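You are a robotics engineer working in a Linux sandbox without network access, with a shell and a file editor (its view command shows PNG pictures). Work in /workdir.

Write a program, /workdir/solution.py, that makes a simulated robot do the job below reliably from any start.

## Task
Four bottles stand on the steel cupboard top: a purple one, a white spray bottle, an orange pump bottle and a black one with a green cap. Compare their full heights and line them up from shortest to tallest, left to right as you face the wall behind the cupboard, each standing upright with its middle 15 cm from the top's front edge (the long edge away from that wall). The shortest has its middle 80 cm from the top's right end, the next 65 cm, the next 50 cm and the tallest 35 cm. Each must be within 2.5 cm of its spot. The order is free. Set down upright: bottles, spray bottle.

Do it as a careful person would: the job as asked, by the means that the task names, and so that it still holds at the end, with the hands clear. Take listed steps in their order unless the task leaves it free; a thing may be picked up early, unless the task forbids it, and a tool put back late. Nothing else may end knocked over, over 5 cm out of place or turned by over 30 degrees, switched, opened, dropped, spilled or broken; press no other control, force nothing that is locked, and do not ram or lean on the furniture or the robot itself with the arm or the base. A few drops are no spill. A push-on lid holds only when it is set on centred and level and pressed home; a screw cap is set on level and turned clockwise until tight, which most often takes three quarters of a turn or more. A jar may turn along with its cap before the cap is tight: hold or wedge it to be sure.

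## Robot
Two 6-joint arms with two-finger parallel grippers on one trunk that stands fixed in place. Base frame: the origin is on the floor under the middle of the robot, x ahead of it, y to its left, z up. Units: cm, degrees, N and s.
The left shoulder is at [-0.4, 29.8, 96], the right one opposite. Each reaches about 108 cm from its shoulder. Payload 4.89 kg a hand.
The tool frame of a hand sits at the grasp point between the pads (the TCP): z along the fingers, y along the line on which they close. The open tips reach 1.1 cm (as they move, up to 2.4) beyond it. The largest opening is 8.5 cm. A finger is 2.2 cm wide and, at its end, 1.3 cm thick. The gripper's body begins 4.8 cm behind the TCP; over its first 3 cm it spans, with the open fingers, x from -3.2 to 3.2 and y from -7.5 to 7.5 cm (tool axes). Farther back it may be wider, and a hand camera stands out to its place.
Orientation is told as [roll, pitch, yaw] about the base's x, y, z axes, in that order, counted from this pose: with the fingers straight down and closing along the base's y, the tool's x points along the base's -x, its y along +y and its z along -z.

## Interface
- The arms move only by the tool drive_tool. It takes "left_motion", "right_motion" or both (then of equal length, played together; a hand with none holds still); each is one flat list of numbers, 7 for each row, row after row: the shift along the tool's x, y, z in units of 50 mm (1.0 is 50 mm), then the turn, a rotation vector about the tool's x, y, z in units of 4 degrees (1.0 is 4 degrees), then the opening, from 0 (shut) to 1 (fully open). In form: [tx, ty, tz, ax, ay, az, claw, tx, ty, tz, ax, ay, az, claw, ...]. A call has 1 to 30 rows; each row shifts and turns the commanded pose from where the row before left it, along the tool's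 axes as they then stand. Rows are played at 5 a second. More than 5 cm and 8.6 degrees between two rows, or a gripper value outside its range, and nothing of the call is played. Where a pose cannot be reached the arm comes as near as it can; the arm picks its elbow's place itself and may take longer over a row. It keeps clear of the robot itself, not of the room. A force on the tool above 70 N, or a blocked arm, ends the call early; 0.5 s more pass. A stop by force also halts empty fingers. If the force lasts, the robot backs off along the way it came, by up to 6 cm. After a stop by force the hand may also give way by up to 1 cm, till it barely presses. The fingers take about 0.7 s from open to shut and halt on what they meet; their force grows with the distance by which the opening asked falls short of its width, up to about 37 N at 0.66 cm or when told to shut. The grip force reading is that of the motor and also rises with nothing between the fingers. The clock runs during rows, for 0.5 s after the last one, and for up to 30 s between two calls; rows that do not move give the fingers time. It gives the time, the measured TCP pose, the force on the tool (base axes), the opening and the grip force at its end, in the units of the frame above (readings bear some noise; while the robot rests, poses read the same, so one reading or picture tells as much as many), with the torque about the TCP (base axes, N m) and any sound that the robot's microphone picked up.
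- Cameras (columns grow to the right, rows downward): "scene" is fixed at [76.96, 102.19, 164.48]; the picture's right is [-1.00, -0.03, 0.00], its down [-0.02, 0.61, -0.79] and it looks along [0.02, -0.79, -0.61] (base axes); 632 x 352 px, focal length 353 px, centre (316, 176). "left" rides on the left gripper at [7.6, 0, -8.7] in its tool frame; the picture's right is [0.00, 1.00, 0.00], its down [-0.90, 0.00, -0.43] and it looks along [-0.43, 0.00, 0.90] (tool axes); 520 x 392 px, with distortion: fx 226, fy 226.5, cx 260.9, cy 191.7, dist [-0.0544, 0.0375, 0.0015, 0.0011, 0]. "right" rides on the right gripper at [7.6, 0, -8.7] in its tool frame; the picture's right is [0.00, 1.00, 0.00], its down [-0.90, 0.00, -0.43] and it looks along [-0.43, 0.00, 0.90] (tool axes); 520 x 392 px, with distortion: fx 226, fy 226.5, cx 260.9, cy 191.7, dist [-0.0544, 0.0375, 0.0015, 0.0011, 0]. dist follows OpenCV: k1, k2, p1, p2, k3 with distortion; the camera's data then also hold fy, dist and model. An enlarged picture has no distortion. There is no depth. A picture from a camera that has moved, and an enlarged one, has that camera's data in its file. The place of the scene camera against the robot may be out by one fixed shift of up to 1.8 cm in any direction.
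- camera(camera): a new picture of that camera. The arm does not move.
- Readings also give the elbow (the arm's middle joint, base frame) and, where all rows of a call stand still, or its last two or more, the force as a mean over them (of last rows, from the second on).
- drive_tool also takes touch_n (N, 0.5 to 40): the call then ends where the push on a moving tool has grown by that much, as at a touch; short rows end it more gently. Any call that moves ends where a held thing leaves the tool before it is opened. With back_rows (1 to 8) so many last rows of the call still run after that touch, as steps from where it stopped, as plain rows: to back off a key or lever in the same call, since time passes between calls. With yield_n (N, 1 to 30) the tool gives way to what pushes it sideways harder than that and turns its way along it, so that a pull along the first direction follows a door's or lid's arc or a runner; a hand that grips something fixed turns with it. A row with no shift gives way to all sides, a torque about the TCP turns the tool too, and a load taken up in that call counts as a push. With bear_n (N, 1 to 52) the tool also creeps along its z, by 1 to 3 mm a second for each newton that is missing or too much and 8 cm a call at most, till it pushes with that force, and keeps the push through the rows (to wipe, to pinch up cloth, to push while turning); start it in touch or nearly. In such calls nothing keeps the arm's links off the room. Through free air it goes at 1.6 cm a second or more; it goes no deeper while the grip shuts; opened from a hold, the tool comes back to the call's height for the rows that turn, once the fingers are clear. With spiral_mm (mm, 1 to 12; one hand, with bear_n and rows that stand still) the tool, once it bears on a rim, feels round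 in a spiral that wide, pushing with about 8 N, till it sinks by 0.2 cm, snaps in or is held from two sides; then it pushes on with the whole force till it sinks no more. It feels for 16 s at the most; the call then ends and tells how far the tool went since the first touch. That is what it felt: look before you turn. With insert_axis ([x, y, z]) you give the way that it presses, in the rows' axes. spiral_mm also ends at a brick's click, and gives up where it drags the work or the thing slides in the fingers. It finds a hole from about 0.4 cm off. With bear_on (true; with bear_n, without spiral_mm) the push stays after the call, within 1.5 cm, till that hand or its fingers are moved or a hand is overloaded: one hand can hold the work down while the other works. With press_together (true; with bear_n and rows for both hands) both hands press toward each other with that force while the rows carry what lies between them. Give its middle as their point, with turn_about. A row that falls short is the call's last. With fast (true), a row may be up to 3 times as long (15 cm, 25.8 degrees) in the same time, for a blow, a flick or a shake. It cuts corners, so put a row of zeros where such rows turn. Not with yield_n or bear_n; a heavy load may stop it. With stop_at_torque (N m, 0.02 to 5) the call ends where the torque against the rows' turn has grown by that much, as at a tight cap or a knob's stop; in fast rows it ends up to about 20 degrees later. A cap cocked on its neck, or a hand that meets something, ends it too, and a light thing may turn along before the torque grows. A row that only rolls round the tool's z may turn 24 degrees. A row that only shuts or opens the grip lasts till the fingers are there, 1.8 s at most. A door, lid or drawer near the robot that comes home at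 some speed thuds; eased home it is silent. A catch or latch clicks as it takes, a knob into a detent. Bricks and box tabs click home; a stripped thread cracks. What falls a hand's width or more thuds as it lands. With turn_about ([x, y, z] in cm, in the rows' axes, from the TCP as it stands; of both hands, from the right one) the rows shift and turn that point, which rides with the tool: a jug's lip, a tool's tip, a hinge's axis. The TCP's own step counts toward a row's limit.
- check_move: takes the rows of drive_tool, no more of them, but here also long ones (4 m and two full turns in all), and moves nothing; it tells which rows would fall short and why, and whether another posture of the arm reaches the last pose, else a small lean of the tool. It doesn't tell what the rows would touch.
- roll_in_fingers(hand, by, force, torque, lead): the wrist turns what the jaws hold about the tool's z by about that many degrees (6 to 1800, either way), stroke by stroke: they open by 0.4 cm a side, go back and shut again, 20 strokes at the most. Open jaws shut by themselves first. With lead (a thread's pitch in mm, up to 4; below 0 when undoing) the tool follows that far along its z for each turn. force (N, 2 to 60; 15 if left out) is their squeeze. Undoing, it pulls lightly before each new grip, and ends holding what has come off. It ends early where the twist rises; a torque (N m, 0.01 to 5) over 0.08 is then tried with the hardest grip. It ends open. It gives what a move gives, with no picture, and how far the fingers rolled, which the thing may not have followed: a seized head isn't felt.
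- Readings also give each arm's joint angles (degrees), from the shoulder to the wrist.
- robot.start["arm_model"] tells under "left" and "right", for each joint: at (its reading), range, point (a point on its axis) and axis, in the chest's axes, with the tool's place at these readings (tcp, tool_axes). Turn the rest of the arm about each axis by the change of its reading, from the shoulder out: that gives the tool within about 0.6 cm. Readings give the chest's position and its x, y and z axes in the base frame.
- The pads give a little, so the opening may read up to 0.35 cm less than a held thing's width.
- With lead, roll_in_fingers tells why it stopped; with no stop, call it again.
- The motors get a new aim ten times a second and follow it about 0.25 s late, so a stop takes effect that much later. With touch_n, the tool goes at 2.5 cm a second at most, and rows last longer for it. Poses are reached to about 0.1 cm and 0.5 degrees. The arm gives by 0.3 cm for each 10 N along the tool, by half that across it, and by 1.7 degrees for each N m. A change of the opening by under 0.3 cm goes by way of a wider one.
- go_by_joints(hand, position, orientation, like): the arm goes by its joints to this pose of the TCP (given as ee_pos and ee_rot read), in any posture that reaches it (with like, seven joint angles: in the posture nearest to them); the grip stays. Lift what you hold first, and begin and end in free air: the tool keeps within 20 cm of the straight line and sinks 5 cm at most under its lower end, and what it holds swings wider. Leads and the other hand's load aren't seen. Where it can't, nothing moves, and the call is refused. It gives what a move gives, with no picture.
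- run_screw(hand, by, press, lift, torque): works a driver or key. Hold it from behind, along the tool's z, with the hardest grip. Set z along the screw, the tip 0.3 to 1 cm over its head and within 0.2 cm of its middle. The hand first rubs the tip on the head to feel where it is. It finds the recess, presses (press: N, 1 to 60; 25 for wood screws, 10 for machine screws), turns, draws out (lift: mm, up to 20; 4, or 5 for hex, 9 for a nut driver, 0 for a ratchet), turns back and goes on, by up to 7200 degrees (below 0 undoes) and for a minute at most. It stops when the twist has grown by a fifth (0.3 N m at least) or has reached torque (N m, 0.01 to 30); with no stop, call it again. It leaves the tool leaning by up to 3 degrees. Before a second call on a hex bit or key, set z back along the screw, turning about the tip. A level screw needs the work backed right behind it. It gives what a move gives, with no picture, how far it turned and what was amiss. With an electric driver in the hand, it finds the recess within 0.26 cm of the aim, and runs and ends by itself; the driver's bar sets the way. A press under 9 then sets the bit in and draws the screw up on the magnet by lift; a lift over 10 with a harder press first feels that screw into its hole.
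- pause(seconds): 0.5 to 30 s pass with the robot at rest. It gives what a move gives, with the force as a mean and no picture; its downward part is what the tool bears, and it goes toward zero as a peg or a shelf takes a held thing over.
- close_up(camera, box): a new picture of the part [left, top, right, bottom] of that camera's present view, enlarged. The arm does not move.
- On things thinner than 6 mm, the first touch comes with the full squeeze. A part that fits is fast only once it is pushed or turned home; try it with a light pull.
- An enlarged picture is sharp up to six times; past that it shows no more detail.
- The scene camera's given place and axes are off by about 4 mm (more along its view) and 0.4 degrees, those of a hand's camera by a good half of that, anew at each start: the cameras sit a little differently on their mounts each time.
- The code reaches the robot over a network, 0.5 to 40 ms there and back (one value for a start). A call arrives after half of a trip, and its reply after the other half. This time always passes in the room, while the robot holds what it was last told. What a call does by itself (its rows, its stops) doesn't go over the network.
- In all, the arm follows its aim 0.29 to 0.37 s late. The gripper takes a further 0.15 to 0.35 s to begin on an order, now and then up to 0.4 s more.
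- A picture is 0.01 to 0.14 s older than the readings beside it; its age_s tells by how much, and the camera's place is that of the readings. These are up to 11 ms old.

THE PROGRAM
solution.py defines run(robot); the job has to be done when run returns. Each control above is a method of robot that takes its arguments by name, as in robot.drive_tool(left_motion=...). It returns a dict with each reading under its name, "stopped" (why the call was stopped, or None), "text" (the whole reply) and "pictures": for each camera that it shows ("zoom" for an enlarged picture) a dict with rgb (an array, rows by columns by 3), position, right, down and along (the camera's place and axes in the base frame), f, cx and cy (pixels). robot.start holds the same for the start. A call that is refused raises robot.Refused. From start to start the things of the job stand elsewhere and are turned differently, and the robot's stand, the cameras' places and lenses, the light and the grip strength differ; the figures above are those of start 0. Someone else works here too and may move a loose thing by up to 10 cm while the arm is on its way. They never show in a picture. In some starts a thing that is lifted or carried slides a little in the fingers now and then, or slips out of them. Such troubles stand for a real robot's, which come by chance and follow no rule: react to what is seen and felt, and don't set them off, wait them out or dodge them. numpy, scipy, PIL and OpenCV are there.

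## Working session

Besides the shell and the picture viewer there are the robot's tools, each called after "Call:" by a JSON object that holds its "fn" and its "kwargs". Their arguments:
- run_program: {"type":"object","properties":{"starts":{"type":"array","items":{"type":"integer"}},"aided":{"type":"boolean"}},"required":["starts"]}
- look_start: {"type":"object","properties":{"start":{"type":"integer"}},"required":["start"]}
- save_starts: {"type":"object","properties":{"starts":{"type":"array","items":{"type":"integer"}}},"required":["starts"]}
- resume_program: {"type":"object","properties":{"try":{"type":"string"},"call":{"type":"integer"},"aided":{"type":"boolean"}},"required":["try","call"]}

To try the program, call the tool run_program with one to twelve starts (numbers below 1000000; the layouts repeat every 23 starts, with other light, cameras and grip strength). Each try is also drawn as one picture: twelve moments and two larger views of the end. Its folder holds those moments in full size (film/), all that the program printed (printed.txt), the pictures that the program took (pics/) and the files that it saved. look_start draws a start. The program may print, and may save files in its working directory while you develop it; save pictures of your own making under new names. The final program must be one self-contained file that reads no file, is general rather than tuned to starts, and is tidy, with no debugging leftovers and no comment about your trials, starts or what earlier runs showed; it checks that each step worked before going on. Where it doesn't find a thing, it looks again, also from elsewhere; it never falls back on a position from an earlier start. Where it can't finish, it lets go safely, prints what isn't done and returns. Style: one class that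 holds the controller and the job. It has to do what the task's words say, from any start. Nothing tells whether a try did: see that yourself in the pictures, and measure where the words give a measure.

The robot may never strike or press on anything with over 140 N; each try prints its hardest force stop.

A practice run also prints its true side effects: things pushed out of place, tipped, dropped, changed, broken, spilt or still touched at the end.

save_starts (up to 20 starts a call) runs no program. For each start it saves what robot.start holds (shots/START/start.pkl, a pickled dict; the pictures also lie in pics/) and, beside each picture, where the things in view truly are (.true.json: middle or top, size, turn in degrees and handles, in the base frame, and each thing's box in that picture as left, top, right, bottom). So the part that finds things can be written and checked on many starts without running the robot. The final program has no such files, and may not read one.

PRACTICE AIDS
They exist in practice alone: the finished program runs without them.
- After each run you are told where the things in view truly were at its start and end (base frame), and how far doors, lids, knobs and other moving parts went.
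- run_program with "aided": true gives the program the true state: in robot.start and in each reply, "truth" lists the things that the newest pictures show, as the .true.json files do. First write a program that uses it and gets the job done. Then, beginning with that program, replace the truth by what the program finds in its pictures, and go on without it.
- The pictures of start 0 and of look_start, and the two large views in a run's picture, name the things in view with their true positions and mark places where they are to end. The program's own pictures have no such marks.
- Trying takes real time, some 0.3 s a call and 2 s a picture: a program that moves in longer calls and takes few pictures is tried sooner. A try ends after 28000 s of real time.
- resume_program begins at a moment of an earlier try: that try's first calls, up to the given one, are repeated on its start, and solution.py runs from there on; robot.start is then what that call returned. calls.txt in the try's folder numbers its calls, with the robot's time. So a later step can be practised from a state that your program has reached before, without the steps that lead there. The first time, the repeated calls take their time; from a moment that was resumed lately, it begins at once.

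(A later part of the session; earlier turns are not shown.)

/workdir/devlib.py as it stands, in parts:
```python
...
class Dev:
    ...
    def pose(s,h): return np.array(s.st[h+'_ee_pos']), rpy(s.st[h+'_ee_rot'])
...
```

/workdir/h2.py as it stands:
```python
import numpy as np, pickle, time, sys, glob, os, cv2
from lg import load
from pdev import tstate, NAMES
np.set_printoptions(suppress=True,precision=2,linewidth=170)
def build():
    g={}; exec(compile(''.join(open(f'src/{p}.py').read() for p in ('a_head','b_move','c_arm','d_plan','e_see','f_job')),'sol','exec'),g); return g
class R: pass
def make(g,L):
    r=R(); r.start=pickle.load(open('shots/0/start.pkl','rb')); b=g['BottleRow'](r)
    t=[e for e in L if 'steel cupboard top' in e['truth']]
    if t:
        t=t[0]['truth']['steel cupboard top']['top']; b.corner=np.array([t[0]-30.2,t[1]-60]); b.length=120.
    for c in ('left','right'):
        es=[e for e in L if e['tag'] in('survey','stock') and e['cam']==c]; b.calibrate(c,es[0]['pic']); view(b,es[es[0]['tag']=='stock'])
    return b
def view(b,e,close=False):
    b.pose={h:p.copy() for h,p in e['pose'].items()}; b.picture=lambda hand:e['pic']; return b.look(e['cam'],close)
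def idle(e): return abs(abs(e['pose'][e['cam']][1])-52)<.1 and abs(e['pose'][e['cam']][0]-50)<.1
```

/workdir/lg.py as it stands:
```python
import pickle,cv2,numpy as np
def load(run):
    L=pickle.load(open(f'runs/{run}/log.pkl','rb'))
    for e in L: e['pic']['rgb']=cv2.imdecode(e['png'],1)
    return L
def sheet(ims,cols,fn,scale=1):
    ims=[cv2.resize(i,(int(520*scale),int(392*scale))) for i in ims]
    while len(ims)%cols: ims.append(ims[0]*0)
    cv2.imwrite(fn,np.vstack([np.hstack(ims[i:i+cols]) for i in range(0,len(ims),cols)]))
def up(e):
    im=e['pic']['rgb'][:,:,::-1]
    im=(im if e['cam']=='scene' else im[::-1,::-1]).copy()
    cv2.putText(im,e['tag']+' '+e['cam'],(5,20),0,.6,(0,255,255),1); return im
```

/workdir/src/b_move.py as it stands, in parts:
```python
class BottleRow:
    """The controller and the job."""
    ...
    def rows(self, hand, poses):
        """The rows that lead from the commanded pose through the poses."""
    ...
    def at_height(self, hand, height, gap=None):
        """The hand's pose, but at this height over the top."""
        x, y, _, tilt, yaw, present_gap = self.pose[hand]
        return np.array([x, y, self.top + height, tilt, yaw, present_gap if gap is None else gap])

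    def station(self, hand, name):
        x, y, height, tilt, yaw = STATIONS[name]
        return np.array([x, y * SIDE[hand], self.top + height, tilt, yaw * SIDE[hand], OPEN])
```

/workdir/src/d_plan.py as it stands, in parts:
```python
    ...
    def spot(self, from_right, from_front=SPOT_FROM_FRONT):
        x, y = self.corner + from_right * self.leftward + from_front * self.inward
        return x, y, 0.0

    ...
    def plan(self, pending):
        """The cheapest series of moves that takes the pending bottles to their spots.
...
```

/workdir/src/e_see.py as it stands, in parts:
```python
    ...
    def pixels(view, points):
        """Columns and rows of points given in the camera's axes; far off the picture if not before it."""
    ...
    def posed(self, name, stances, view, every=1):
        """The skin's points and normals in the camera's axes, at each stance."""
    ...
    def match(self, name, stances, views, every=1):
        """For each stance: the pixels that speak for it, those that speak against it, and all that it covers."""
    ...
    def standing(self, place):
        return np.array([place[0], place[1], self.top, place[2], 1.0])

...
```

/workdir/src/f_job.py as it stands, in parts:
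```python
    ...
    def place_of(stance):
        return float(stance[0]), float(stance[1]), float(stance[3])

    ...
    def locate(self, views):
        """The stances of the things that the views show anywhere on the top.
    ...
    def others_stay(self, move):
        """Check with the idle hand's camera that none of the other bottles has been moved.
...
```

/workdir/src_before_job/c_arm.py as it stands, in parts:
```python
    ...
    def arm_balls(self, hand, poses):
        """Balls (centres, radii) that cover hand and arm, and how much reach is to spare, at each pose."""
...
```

```bash
cd /workdir; ls runs | grep 014; ls runs/014_start1 runs/014_start2 2>&1 | head; free -m; grep -E '!!!|The |SUMM|Not|Stopped' runs/014_start*/printed.txt | cut -c10-200
```

```text
014_start1
014_start10
014_start11
014_start12
014_start13
014_start14
014_start2
014_start4
014_start6
014_start7
014_start8
014_start9
runs/014_start1:
pics
printed.txt
solution.py

runs/014_start2:
pics
printed.txt
solution.py
               total        used        free      shared  buff/cache   available
Mem:            3987         390        3348          13         487        3596
Swap:              0           0           0
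start10/printed.txt:The spray bottle seems to have been moved.
start10/printed.txt:The bottles stand in their row.
start10/printed.txt:SUMMARY t 738.0 pics 131 ['pumpe(0.1 0.0 -1)', 'blacke(0.3 0.1 0)', 'purplee(-0.1 -0.1 0)', 'spraye(-0.0 0.2 1)']
start13/printed.txt:The pump bottle seems to have been moved.
start13/printed.txt:The purple bottle seems to have been moved.
start13/printed.txt:   !!! SHORT out:spray [ 51.3 -20.  130.    3.    0.    6.4] [ 5.140e+01 -2.010e+01  1.288e+02  3.100e+00  1.000e-01  6.400e+00]
start13/printed.txt:   !!! SHORT out:spray [ 46.   22.  130.   48.    0.    8.5] [ 5.14e+01 -2.00e+01  1.29e+02  3.10e+00  1.00e-01  8.50e+00]
start13/printed.txt:Stopped: the left arm is blocked.
start13/printed.txt:Not done: black, spray not set upright on its spot.
start13/printed.txt:SUMMARY t 526.7 pics 90 ['pumpe(-0.0 0.1 0)', 'blacke(-27.2 42.6 0)', 'purplee(0.0 -0.1 0)', 'spraye(8.4 -4.6 1)']
start14/printed.txt:The spray bottle has slipped out of the fingers.
start14/printed.txt:The spray bottle has slipped out of the fingers.
start14/printed.txt:The spray bottle has slid in the fingers by 0.5 cm; gripping it anew.
start14/printed.txt:The black bottle has slid in the fingers by 1.5 cm; gripping it anew.
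start14/printed.txt:The black bottle has slid in the fingers by 0.4 cm; gripping it anew.
start14/printed.txt:The black bottle has slipped out of the fingers.
start14/printed.txt:   !!! SHORT out:black [ 81.1   1.  122.6  58.  -30.1   0. ] [ 8.23e+01  1.00e-01  1.20e+02  5.78e+01 -2.97e+01  0.00e+00]
start14/printed.txt:Stopped: the right arm is blocked.
start14/printed.txt:Not done: pump, black not set upright on its spot.
start14/printed.txt:SUMMARY t 728.7 pics 117 ['pumpe(-21.2 68.5 0)', 'blacke(-17.5 18.9 0)', 'purplee(-0.2 -0.2 1)', 'spraye(0.0 0.3 10)']
start4/printed.txt:The pump bottle seems to have been moved.
start4/printed.txt:The spray bottle seems to have been moved.
start4/printed.txt:The bottles stand in their row.
start4/printed.txt:SUMMARY t 948.7 pics 153 ['pumpe(-0.1 -0.0 0)', 'blacke(0.2 -0.0 0)', 'purplee(0.1 0.2 0)', 'spraye(0.3 0.3 0)']
start6/printed.txt:The bottles stand in their row.
start6/printed.txt:SUMMARY t 505.9 pics 96 ['pumpe(0.0 0.0 -1)', 'blacke(-0.0 0.0 0)', 'purplee(-0.0 0.0 0)', 'spraye(0.2 0.0 0)']
start8/printed.txt:The spray bottle seems to have been moved.
start8/printed.txt:The pump bottle seems to have been moved.
start8/printed.txt:   !!! SHORT out:spray [ 47.4 -21.2 130.    3.  -10.    6.4] [ 47.5 -21.4 124.7   3.   -9.7   6.4]
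start8/printed.txt:Stopped: the left arm is blocked.
start8/printed.txt:The bottles stand in their row.
start8/printed.txt:SUMMARY t 900.1 pics 153 ['pumpe(0.0 0.1 -1)', 'blacke(0.3 0.0 0)', 'purplee(0.1 -0.1 0)', 'spraye(0.0 0.2 0)']
start9/printed.txt:The bottles stand in their row.
start9/printed.txt:SUMMARY t 840.9 pics 145 ['pumpe(0.2 0.1 0)', 'blacke(0.5 0.1 0)', 'purplee(-0.8 0.0 1)', 'spraye(0.2 0.0 0)']
```

```bash
cd /workdir && for s in 13 14; do grep -v '^ *$' runs/014_start$s/printed.txt | cut -c1-220 | tail -22; echo; done
```

```text
   hang -0.7 gap 3.04 Fz -7.8 true 0.0 e(0.3 0.1 -2)
   hang -0.1 gap 3.04 Fz -8.2 true 0.1 e(0.1 0.2 -2)
   hang -0.3 gap 3.04 Fz -8.1 true 0.1 e(0.2 0.1 -2)
The pump bottle seems to have been moved.
   down 0.03 [60.3 16. ] t 374.8
  locate 2 ['purplee(-0.1 0.1 0)', 'blacke(0.0 0.2 0)', 'spraye(-0.6 0.1 -2)', 'pumpe(-0.4 -0.1 -10)', 'sponge[ 104.8   51.5 -166.7]']
MOVE t=398.7 spray left 3 0.0 15.0 cost 62 [60.3 16.  -1.6] -> [ 69.  -24.8 -10. ]
   sight 15.0 e(0.1 0.1 -1) shift 0.3 p 0.89 c 0.02 pro 17213 
   sight 9.0 e(0.0 0.1 1) shift 0.1 p 0.89 c 0.02 pro 25052 
   sight 5.5 e(0.1 0.1 -2) shift 0.1 p 0.87 c 0.02 pro 32881 
   sight 0.0 e(0.0 0.1 -2) shift 0.0 p 0.02 c 0.00 pro 1796 
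   hang -0.1 gap 3.09 Fz 1.9 true 0.0 e(0.1 0.2 -1)
   hang -0.2 gap 3.09 Fz -7.9 true -0.1 e(0.1 0.2 -1)
   hang 0.2 gap 3.09 Fz -8.6 true 0.0 e(-0.1 0.1 -1)
   hang -0.7 gap 3.09 Fz -7.7 true -0.1 e(0.2 0.3 -1)
The purple bottle seems to have been moved.
   down -0.03 [ 60.3 -20. ] t 509.0
   !!! SHORT out:spray [ 51.3 -20.  130.    3.    0.    6.4] [ 5.140e+01 -2.010e+01  1.288e+02  3.100e+00  1.000e-01  6.400e+00]
   !!! SHORT out:spray [ 46.   22.  130.   48.    0.    8.5] [ 5.14e+01 -2.00e+01  1.29e+02  3.10e+00  1.00e-01  8.50e+00]
Stopped: the left arm is blocked.
Not done: black, spray not set upright on its spot.
SUMMARY t 526.7 pics 90 ['pumpe(-0.0 0.1 0)', 'blacke(-27.2 42.6 0)', 'purplee(0.0 -0.1 0)', 'spraye(8.4 -4.6 1)']

   sight 5.5 e(0.0 0.0 0) shift 0.0 p 0.46 c 0.04 pro 5564 
   sight 0.0 e(0.1 0.0 0) shift 0.1 p 0.45 c 0.04 pro 10060 
   hang 0.2 gap 3.08 Fz 2.8 true 0.0 e(0.0 -0.1 0)
   hang 1.7 gap 3.08 Fz -5.9 true 1.6 e(0.0 0.0 0)
   down 1.5 [ 71.8 -44. ] t 649.5
The black bottle has slid in the fingers by 1.5 cm; gripping it anew.
   hang 0.2 gap 3.07 Fz -0.5 true 0.0 e(0.1 0.0 0)
   hang 0.3 gap 3.07 Fz -5.2 true 0.1 e(0.0 0.0 0)
   hang 0.4 gap 3.07 Fz -5.4 true 0.2 e(0.1 0.0 0)
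   hang 0.2 gap 3.07 Fz -5.8 true 0.0 e(-0.0 -0.1 0)
   hang 0.1 gap 3.07 Fz -5.2 true 0.0 e(-0.0 -0.0 0)
   hang 0.2 gap 3.07 Fz -5.1 true 0.0 e(-0.0 -0.1 0)
   down 0.41 [86.6 -4. ] t 709.6
The black bottle has slid in the fingers by 0.4 cm; gripping it anew.
   hang 0.3 gap 3.06 Fz 0.8 true 0.0 e(0.1 -0.0 0)
   hang 0.1 gap 3.06 Fz -5.0 true -0.1 e(-0.0 -0.1 0)
   down None [86.6 -2.2] t 723.4
The black bottle has slipped out of the fingers.
   !!! SHORT out:black [ 81.1   1.  122.6  58.  -30.1   0. ] [ 8.23e+01  1.00e-01  1.20e+02  5.78e+01 -2.97e+01  0.00e+00]
Stopped: the right arm is blocked.
Not done: pump, black not set upright on its spot.
SUMMARY t 728.7 pics 117 ['pumpe(-21.2 68.5 0)', 'blacke(-17.5 18.9 0)', 'purplee(-0.2 -0.2 1)', 'spraye(0.0 0.3 10)']
```

```bash
cd /workdir && for s in 1 2 7 11 12; do echo $s $(ls runs/014_start$s/pics | wc -l) $(wc -c < runs/014_start$s/printed.txt); tail -3 runs/014_start$s/printed.txt | cut -c1-200; ls -la --time-style=full-iso runs/014_start$s | tail -3 | cut -c24-; done; ls -la --time-style=full-iso runs/014_start{4,6,8,9,10,13,14}/film.png | cut -c24-; dmesg 2>/dev/null | tail -5; tail -5 runs/014_start13/calls.txt | cut -c1-300; tail -4 runs/014_start14/calls.txt | cut -c1-300
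```

```text
1 26 533
Heights: pump 16.4 cm, black 18.7 cm, purple 23.0 cm, spray 26.8 cm
STOCK top 90.0 corner [ 54.3 -55.2] [ 0.3 -0.2] ang -0.00 120.25 {'left': [-0.02, -0.06, 0.4], 'right': [0.09, -0.13, -0.14]} ['purplee(0.1 -0.1 -9)', 'blacke(0.1 -0.1 0)', 'spraye(-0.4 0.1 -3)', 'pum
MOVE t=34.0 spray left 3 -10.0 22.0 cost 58 [98.1 22.  -2.7] -> [ 69.3 -20.2 -10. ]
nt  4096 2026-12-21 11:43:40.865021119 +0000 pics
nt   533 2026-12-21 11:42:57.633901480 +0000 printed.txt
nt 56659 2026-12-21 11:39:50.535676609 +0000 solution.py
2 24 530
Heights: pump 16.7 cm, black 19.5 cm, purple 23.2 cm, spray 27.0 cm
STOCK top 90.0 corner [ 54. -55.] [0. 0.] ang -0.00 119.5 {'left': [0.02, -0.01, -0.23], 'right': [0.03, -0.16, 0.23]} ['purplee(-0.1 -0.2 -1)', 'blacke(-0.1 -0.3 0)', 'spraye(-0.4 0.0 1)', 'pumpe(-0.
MOVE t=33.5 pump right 38 30.0 22.0 cost 111 [101.5 -19.9   2. ] -> [69. 25. 30.]
nt  4096 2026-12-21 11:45:46.265907292 +0000 pics
nt   530 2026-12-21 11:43:11.349901952 +0000 printed.txt
nt 56659 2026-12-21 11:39:52.629177615 +0000 solution.py
7 24 536
Heights: pump 16.7 cm, black 19.5 cm, purple 23.2 cm, spray 27.0 cm
STOCK top 90.0 corner [ 54. -50.] [0. 0.] ang -0.00 119.25 {'left': [0.07, 0.12, 0.33], 'right': [-0.11, -0.14, -0.31]} ['purplee(-0.2 -0.3 -2)', 'blacke(-0.1 -0.2 0)', 'spraye(-0.5 -0.1 -2)', 'pumpe(
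MOVE t=34.1 pump left 38 -10.0 22.0 cost 36 [82.1  2.3 -0.6] -> [ 69.  30. -10.]
nt  4096 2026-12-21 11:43:40.231849365 +0000 pics
nt   536 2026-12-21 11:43:03.877901695 +0000 printed.txt
nt 56659 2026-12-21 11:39:13.219246673 +0000 solution.py
11 64 1100
   hang -0.2 gap 7.74 Fz -2.0 true 0.0 e(-0.1 -0.0 -1)
   hang 0.0 gap 7.74 Fz -2.5 true 0.2 e(0.2 0.1 -1)
   hang -0.1 gap 7.74 Fz -3.4 true 0.1 e(0.2 -0.0 -1)
nt  4096 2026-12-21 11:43:45.281903122 +0000 pics
nt  1100 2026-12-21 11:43:32.353902676 +0000 printed.txt
nt 56659 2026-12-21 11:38:40.173341671 +0000 solution.py
12 52 946
   sight 0.0 e(0.2 -0.2 5) shift 0.2 p 0.19 c 0.02 pro 6883 
   hang 0.0 gap 7.69 Fz 0.3 true 0.0 e(0.0 0.1 6)
   hang -0.1 gap 7.69 Fz -3.4 true -0.1 e(0.0 0.1 6)
nt  4096 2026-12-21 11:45:18.693906341 +0000 pics
nt   946 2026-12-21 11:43:39.421902920 +0000 printed.txt
nt 56659 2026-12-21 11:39:15.941750842 +0000 solution.py
t 1363086 1970-01-01 00:00:00.000000000 +0000 runs/014_start10/film.png
t 1245317 1970-01-01 00:00:00.000000000 +0000 runs/014_start13/film.png
t 1104750 1970-01-01 00:00:00.000000000 +0000 runs/014_start14/film.png
t 1263558 1970-01-01 00:00:00.000000000 +0000 runs/014_start4/film.png
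t 1185443 1970-01-01 00:00:00.000000000 +0000 runs/014_start6/film.png
t 1298646 1970-01-01 00:00:00.000000000 +0000 runs/014_start8/film.png
t 1208479 1970-01-01 00:00:00.000000000 +0000 runs/014_start9/film.png
216 516.7 s drive_tool
217 520.0 s drive_tool
218 521.8 s drive_tool
219 524.2 s drive_tool
220 526.7 s drive_tool
286 721.1 s drive_tool
287 723.4 s pause
288 726.7 s drive_tool
289 728.7 s drive_tool
```

```bash
cd /workdir && cat > t_mem.py <<'E'
from h2 import *
import resource
def rss(): return resource.getrusage(resource.RUSAGE_SELF).ru_maxrss//1024
g=build(); L=pickle.load(open('runs/014_start9/log.pkl','rb'))[:8]
for e in L: e['pic']['rgb']=cv2.imdecode(e['png'],1)
b=make(g,L); print('base',rss(),{n:len(s[0]) for n,s in b.skins.items()})
t=time.process_time(); V=[view(b,e) for e in L[2:8]]; print('views',rss(),time.process_time()-t)
t=time.process_time(); w=time.time(); S=b.locate(V); print('locate',rss(),time.process_time()-t,time.time()-w)
b.places={n:b.place_of(s) for n,s in S.items()}; b.goals={n:b.spot(a) for n,a in zip(['pump','black','purple','spray'],g['SPOTS_FROM_RIGHT'])}
t=time.process_time(); w=time.time(); M=b.plan(g['BOTTLES']); print('plan',rss(),time.process_time()-t,time.time()-w,len(M),len(b.cache))
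E
python3 t_mem.py; OMP_NUM_THREADS=1 python3 t_mem.py; nproc
```

```text
base 165 {'purple': 2617, 'black': 2507, 'spray': 3529, 'pump': 1761, 'sponge': 828}
views 165 0.2658621590000001
locate 222 14.349620617 13.650899887084961
plan 889 52.485259643999996 52.541966676712036 5 30159
base 166 {'purple': 2617, 'black': 2507, 'spray': 3529, 'pump': 1761, 'sponge': 828}
views 166 0.29804094199999986
locate 222 13.362667284 12.641188859939575
plan 889 44.661966107 44.678139209747314 5 30159
2
```

```bash
cd /workdir && tail -12 runs/014_start8/calls.txt | tr '\n' ';'; cat src/a_head.py src/b_move.py src/c_arm.py src/d_plan.py src/e_see.py src/f_job.py > solution.py; cat >> solution.py <<'E'

def run(robot):
    import pickle
    s0=pickle.load(open('/workdir/shots/0/start.pkl','rb')) if 'arm_model' not in robot.start else None
    if s0: robot.start['arm_model']=s0['arm_model']
    b=BottleRow(robot); print({k:v for k,v in robot.start.items() if k.endswith(('pos','angles','elbow'))})
    hand='left' if abs(b.pose['right'][1]+52)<1 else 'right'
    for goal in (b.at_height(hand,42), b.shifted if 0 else b.at_height(hand,36), b.station(hand,'survey')):
        P=np.linspace(b.pose[hand],goal,13)[1:]
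        print(np.round(goal,1), robot.check_move(**b.rows(hand,P))['text'][:700])
E
```

```text
347 867.3 s camera;348 873.9 s drive_tool;349 876.2 s pause;350 879.9 s drive_tool;351 882.2 s pause;352 884.1 s drive_tool;353 887.0 s drive_tool;354 889.2 s drive_tool;355 894.1 s drive_tool;356 894.9 s camera;357 898.5 s drive_tool;358 900.1 s drive_tool;
```

Call:
{"fn": "resume_program", "kwargs": {"try": "014_start13", "call": 216}}

```text
start 13: the program ran to its end; ended at 517 s after 3 calls; force stops 0; side effects: none; picture: runs/015_start13/film.png
truly, at the start (base frame, cm): hand wash bottle middle [80.8, 10.7, 96.8], turned 90.0 degrees; steel cupboard top top [84.2, 0.0, 90.0], turned -90.0 degrees; black disinfectant bottle middle [96.3, -37.4, 99.5], turned -168.0 degrees; bathroom cleaner bottle middle [100.8, 10.3, 101.5], turned 90.0 degrees; spray bottle middle [103.3, 27.7, 103.5], turned 90.0 degrees
truly, at the end (base frame, cm): hand wash bottle middle [69.2, 20.2, 96.8], turned 90.0 degrees; steel cupboard top top [84.2, 0.0, 90.0], turned -90.0 degrees; black disinfectant bottle middle [96.3, -37.4, 99.5], turned -168.0 degrees; bathroom cleaner bottle middle [69.1, -9.7, 101.5], turned 90.0 degrees; spray bottle middle [60.2, -20.1, 103.5], turned 90.0 degrees; spray bottle trigger middle [60.2, -23.7, 112.5], turned to -0.0 degrees (shut 0.0, open 20.0); bottle cap middle [69.1, -9.7, 111.6], turned 90.0 degrees; hand wash bottle pump middle [69.1, 19.2, 105.8], slid to -0.0 (shut 0.0, open 1.3)
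truly, parts that move: hand wash bottle pump slides from 0 (shut) to 13 (open) mm: -0 at the start, -0 to -0 on the way, -0 at the end; spray bottle trigger turns from 0 (shut) to 20 (open) degrees: -0 at the start, -0 to -0 on the way, -0 at the end; left steel cupboard sliding door slides from 0 (shut) to 440 (open) mm: 0 at the start, 0 to 0 on the way, 0 at the end
{'left_ee_pos': [51.26, -19.97, 108.29], 'left_joint angles': [59.4, 49.2, 0.0, 78.9, 212.3, 149.1, 5.0], 'left_elbow': [21.88, 13.78, 123.77], 'right_ee_pos': [49.78, -51.85, 134.04], 'right_joint angles': [-53.9, -20.6, 0.0, 88.5, 75.9, 48.1, -78.9], 'right_elbow': [-1.98, -29.52, 135.9]}
[ 5.13e+01 -2.00e+01  1.32e+02  3.00e+00 -1.00e-01  8.50e+00] left hand would fall short: row 11, 12 (row 11: the arm would meet the other arm; short by 1.4 cm and 0.0 degrees; no clear posture reaches the last pose from here; it does with the tool turned by [-1.0, 0.0, -15.0] degrees about the base axes)
[ 5.13e+01 -2.00e+01  1.26e+02  3.00e+00 -1.00e-01  8.50e+00] every row is in reach
[ 46.   22.  130.   48.    0.    8.5] every row is in reach
```

```bash
cd /workdir && cat > t_arm.py <<'E'
from h2 import *
g=build(); r=R(); r.start=pickle.load(open('shots/0/start.pkl','rb')); b=g['BottleRow'](r)
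print(b.links['right'])
c2,r2,_=b.arm_balls('right',b.station('right','aside')[None]); print(np.round(c2[0][15:]))
for p in ([51.3,-20,130.5,3,0,8.5],[51.3,-20,126,3,0,8.5],[47.5,-21.4,124.7,3,-10,6.4],[47.4,-21.2,108,3,-10,6.4],[52.4,-21.2,130,3,-10,6.4],[47,-25,130,3,0,6.4]):
    c1,r1,sp=b.arm_balls('left',np.array([p],float)); D=np.linalg.norm(c1[0][:,None]-c2[0],axis=-1)-r1[:,None]-r2; i,j=np.unravel_index(D.argmin(),D.shape); print(p,round(float(D.min()),1),i,j,c1[0][i],c2[0][j],sp)
print(b.arm_balls('right',np.array([[81.1,1,122.6,58,-30,0],[82.3,.1,120,58,-30,0]]))[2])
E
python3 t_arm.py; cat > t_prof.py <<'E'
from h2 import *
import cProfile,pstats
g=build(); L=pickle.load(open('runs/014_start9/log.pkl','rb'))[:9]
for e in L: e['pic']['rgb']=cv2.imdecode(e['png'],1)
b=make(g,L); b.places=L[8]['places']; b.goals={n:b.spot(a) for n,a in zip(['pump','black','purple','spray'],g['SPOTS_FROM_RIGHT'])}
cProfile.run('M=b.plan(g["BOTTLES"])','/tmp/p'); pstats.Stats('/tmp/p').sort_stats('cumtime').print_stats(14)
E
OMP_NUM_THREADS=1 python3 t_prof.py | cut -c1-130 | tail -20
```

```text
{'shoulder': array([  6.  , -42.  ,  96.02]), 'upper': np.float64(42.49901015833036), 'fore': np.float64(39.20664439958295), 'wrist': np.float64(9.995482031146324), 'offset': np.float64(13.403092999999997), 'tool': np.float64(24.210982)}
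[[ 36. -60. 152.]
 [ 34. -60. 154.]
 [ 33. -56. 151.]
 [ 30. -52. 151.]
 [ 28. -50. 150.]
 [ 17. -61. 151.]
 [ -3. -30. 136.]
 [ 26. -54. 151.]
 [ 23. -57. 151.]
 [ 19. -60. 151.]
 [ 16. -56. 149.]
 [ 14. -52. 147.]
 [ 11. -49. 145.]
 [  8. -45. 143.]
 [  6. -41. 141.]
 [  3. -38. 140.]
 [  0. -34. 138.]]
[51.3, -20, 130.5, 3, 0, 8.5] 18.4 13 7 [ 47.51 -25.6  130.7 ] [ 48.25 -47.43 133.33] [0.34]
[51.3, -20, 126, 3, 0, 8.5] 19.4 13 7 [ 47.51 -25.6  126.2 ] [ 48.25 -47.43 133.33] [0.34]
[47.5, -21.4, 124.7, 3, -10, 6.4] 18.2 16 21 [ 21.24 -16.77 126.1 ] [ -2.59 -30.39 135.99] [3.99]
[47.4, -21.2, 108, 3, -10, 6.4] 27.2 16 21 [ 21.14 -16.57 109.4 ] [ -2.59 -30.39 135.99] [3.99]
[52.4, -21.2, 130, 3, -10, 6.4] 18.8 13 7 [ 47.84 -25.23 130.2 ] [ 48.25 -47.43 133.33] [5.57]
[47, -25, 130, 3, 0, 6.4] 13.0 16 21 [ 20.34 -25.   131.4 ] [ -2.59 -30.39 135.99] [-2.11]
[-3.57 -2.48]
   Ordered by: cumulative time
   List reduced from 207 to 14 due to restriction <14>

   ncalls  tottime  percall  cumtime  percall filename:lineno(function)
        1    0.000    0.000   51.541   51.541 {built-in method builtins.exec}
        1    0.001    0.001   51.541   51.541 <string>:1(<module>)
        1    0.006    0.006   51.540   51.540 sol:427(plan)
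      125    0.926    0.007   51.531    0.412 sol:389(best_move)
     1261    2.157    0.002   32.602    0.026 sol:376(carry_ways)
    52247    0.853    0.000   27.581    0.001 sol:349(cached_clearance)
    27786   22.573    0.001   25.686    0.001 sol:256(distance)
    23621    0.376    0.000   16.767    0.001 sol:336(best_way_in)
     4692    1.622    0.000   13.663    0.003 sol:269(body)
     4692    4.835    0.001   10.006    0.002 sol:217(arm_balls)
   235261    4.042    0.000    4.042    0.000 {method 'reduce' of 'numpy.ufunc' objects}
    65308    0.110    0.000    2.544    0.000 {method 'min' of 'numpy.ndarray' objects}
     8613    0.527    0.000    2.248    0.000 sol:196(tool_axes)
```

```bash
cd /workdir && cat > t_al.py <<'E'
from h2 import *
from types import SimpleNamespace as NS
import io,contextlib
g=build(); ims=[]
for r in sys.argv[1:]:
    L=pickle.load(open(f'runs/{r}/log.pkl','rb'))
    for e in L[:8]: e['pic']['rgb']=cv2.imdecode(e['png'],1)
    b=make(g,L); b.doubted=set()
    for i,e in enumerate(L):
        if not idle(e) or e['tag'][:5]!='carry': continue
        e['pic']['rgb']=cv2.imdecode(e['png'],1); tgt=e['tag'].partition(':')[2]; b.places=dict(e['places'])
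        b.pose={h:p.copy() for h,p in e['pose'].items()}; b.picture=lambda hand:e["pic"]; o=io.StringIO()
        with contextlib.redirect_stdout(o): ok=b.others_stay(NS(name=tgt,hand=g['OTHER'][e['cam']]))
        if not ok:
            n=o.getvalue().split()[1]; v=view(b,e); st=b.standing(b.places[n]); print(r,i,e['tag'],n,b.match(n,st[None],[v])[:,0])
            P=b.posed(n,st[None],v)[0][0]; c,w=b.pixels(v,P); a=e['pic']['rgb'][:,:,::-1].copy(); m=np.split(v['maps'],7)
            k=cv2.cvtColor(np.uint8(127+127*np.max(m,0)[2:-2,2:-2]),cv2.COLOR_GRAY2BGR); H=cv2.convexHull(np.int32(np.c_[c,w]))
            for x in (a,k): cv2.polylines(x,[H],True,(0,0,255),1)
            x0=int(np.clip(c.mean()-60,0,400)); y0=int(np.clip(w.mean()-50,0,292))
            ims.append(np.vstack([cv2.resize(x[y0:y0+100,x0:x0+120][::-1,::-1],None,fx=2,fy=2) for x in (a,k)]))
cv2.imwrite('v/a.png',np.hstack(ims))
E
OMP_NUM_THREADS=1 python3 t_al.py 014_start{4,8,10,13}
```

```text
014_start4 28 carry:spray pump [277.97 260.64 809.02]
014_start8 66 carry:purple spray [150.62 497.75 948.73]
014_start8 131 carry:spray pump [256.57 263.31 945.81]
014_start10 107 carry:black spray [ 681.01  893.19 2257.64]
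014_start13 70 carry:spray pump [354.2  324.4  921.02]
014_start13 89 carry:spray purple [ 322.3   544.5  2169.71]
```

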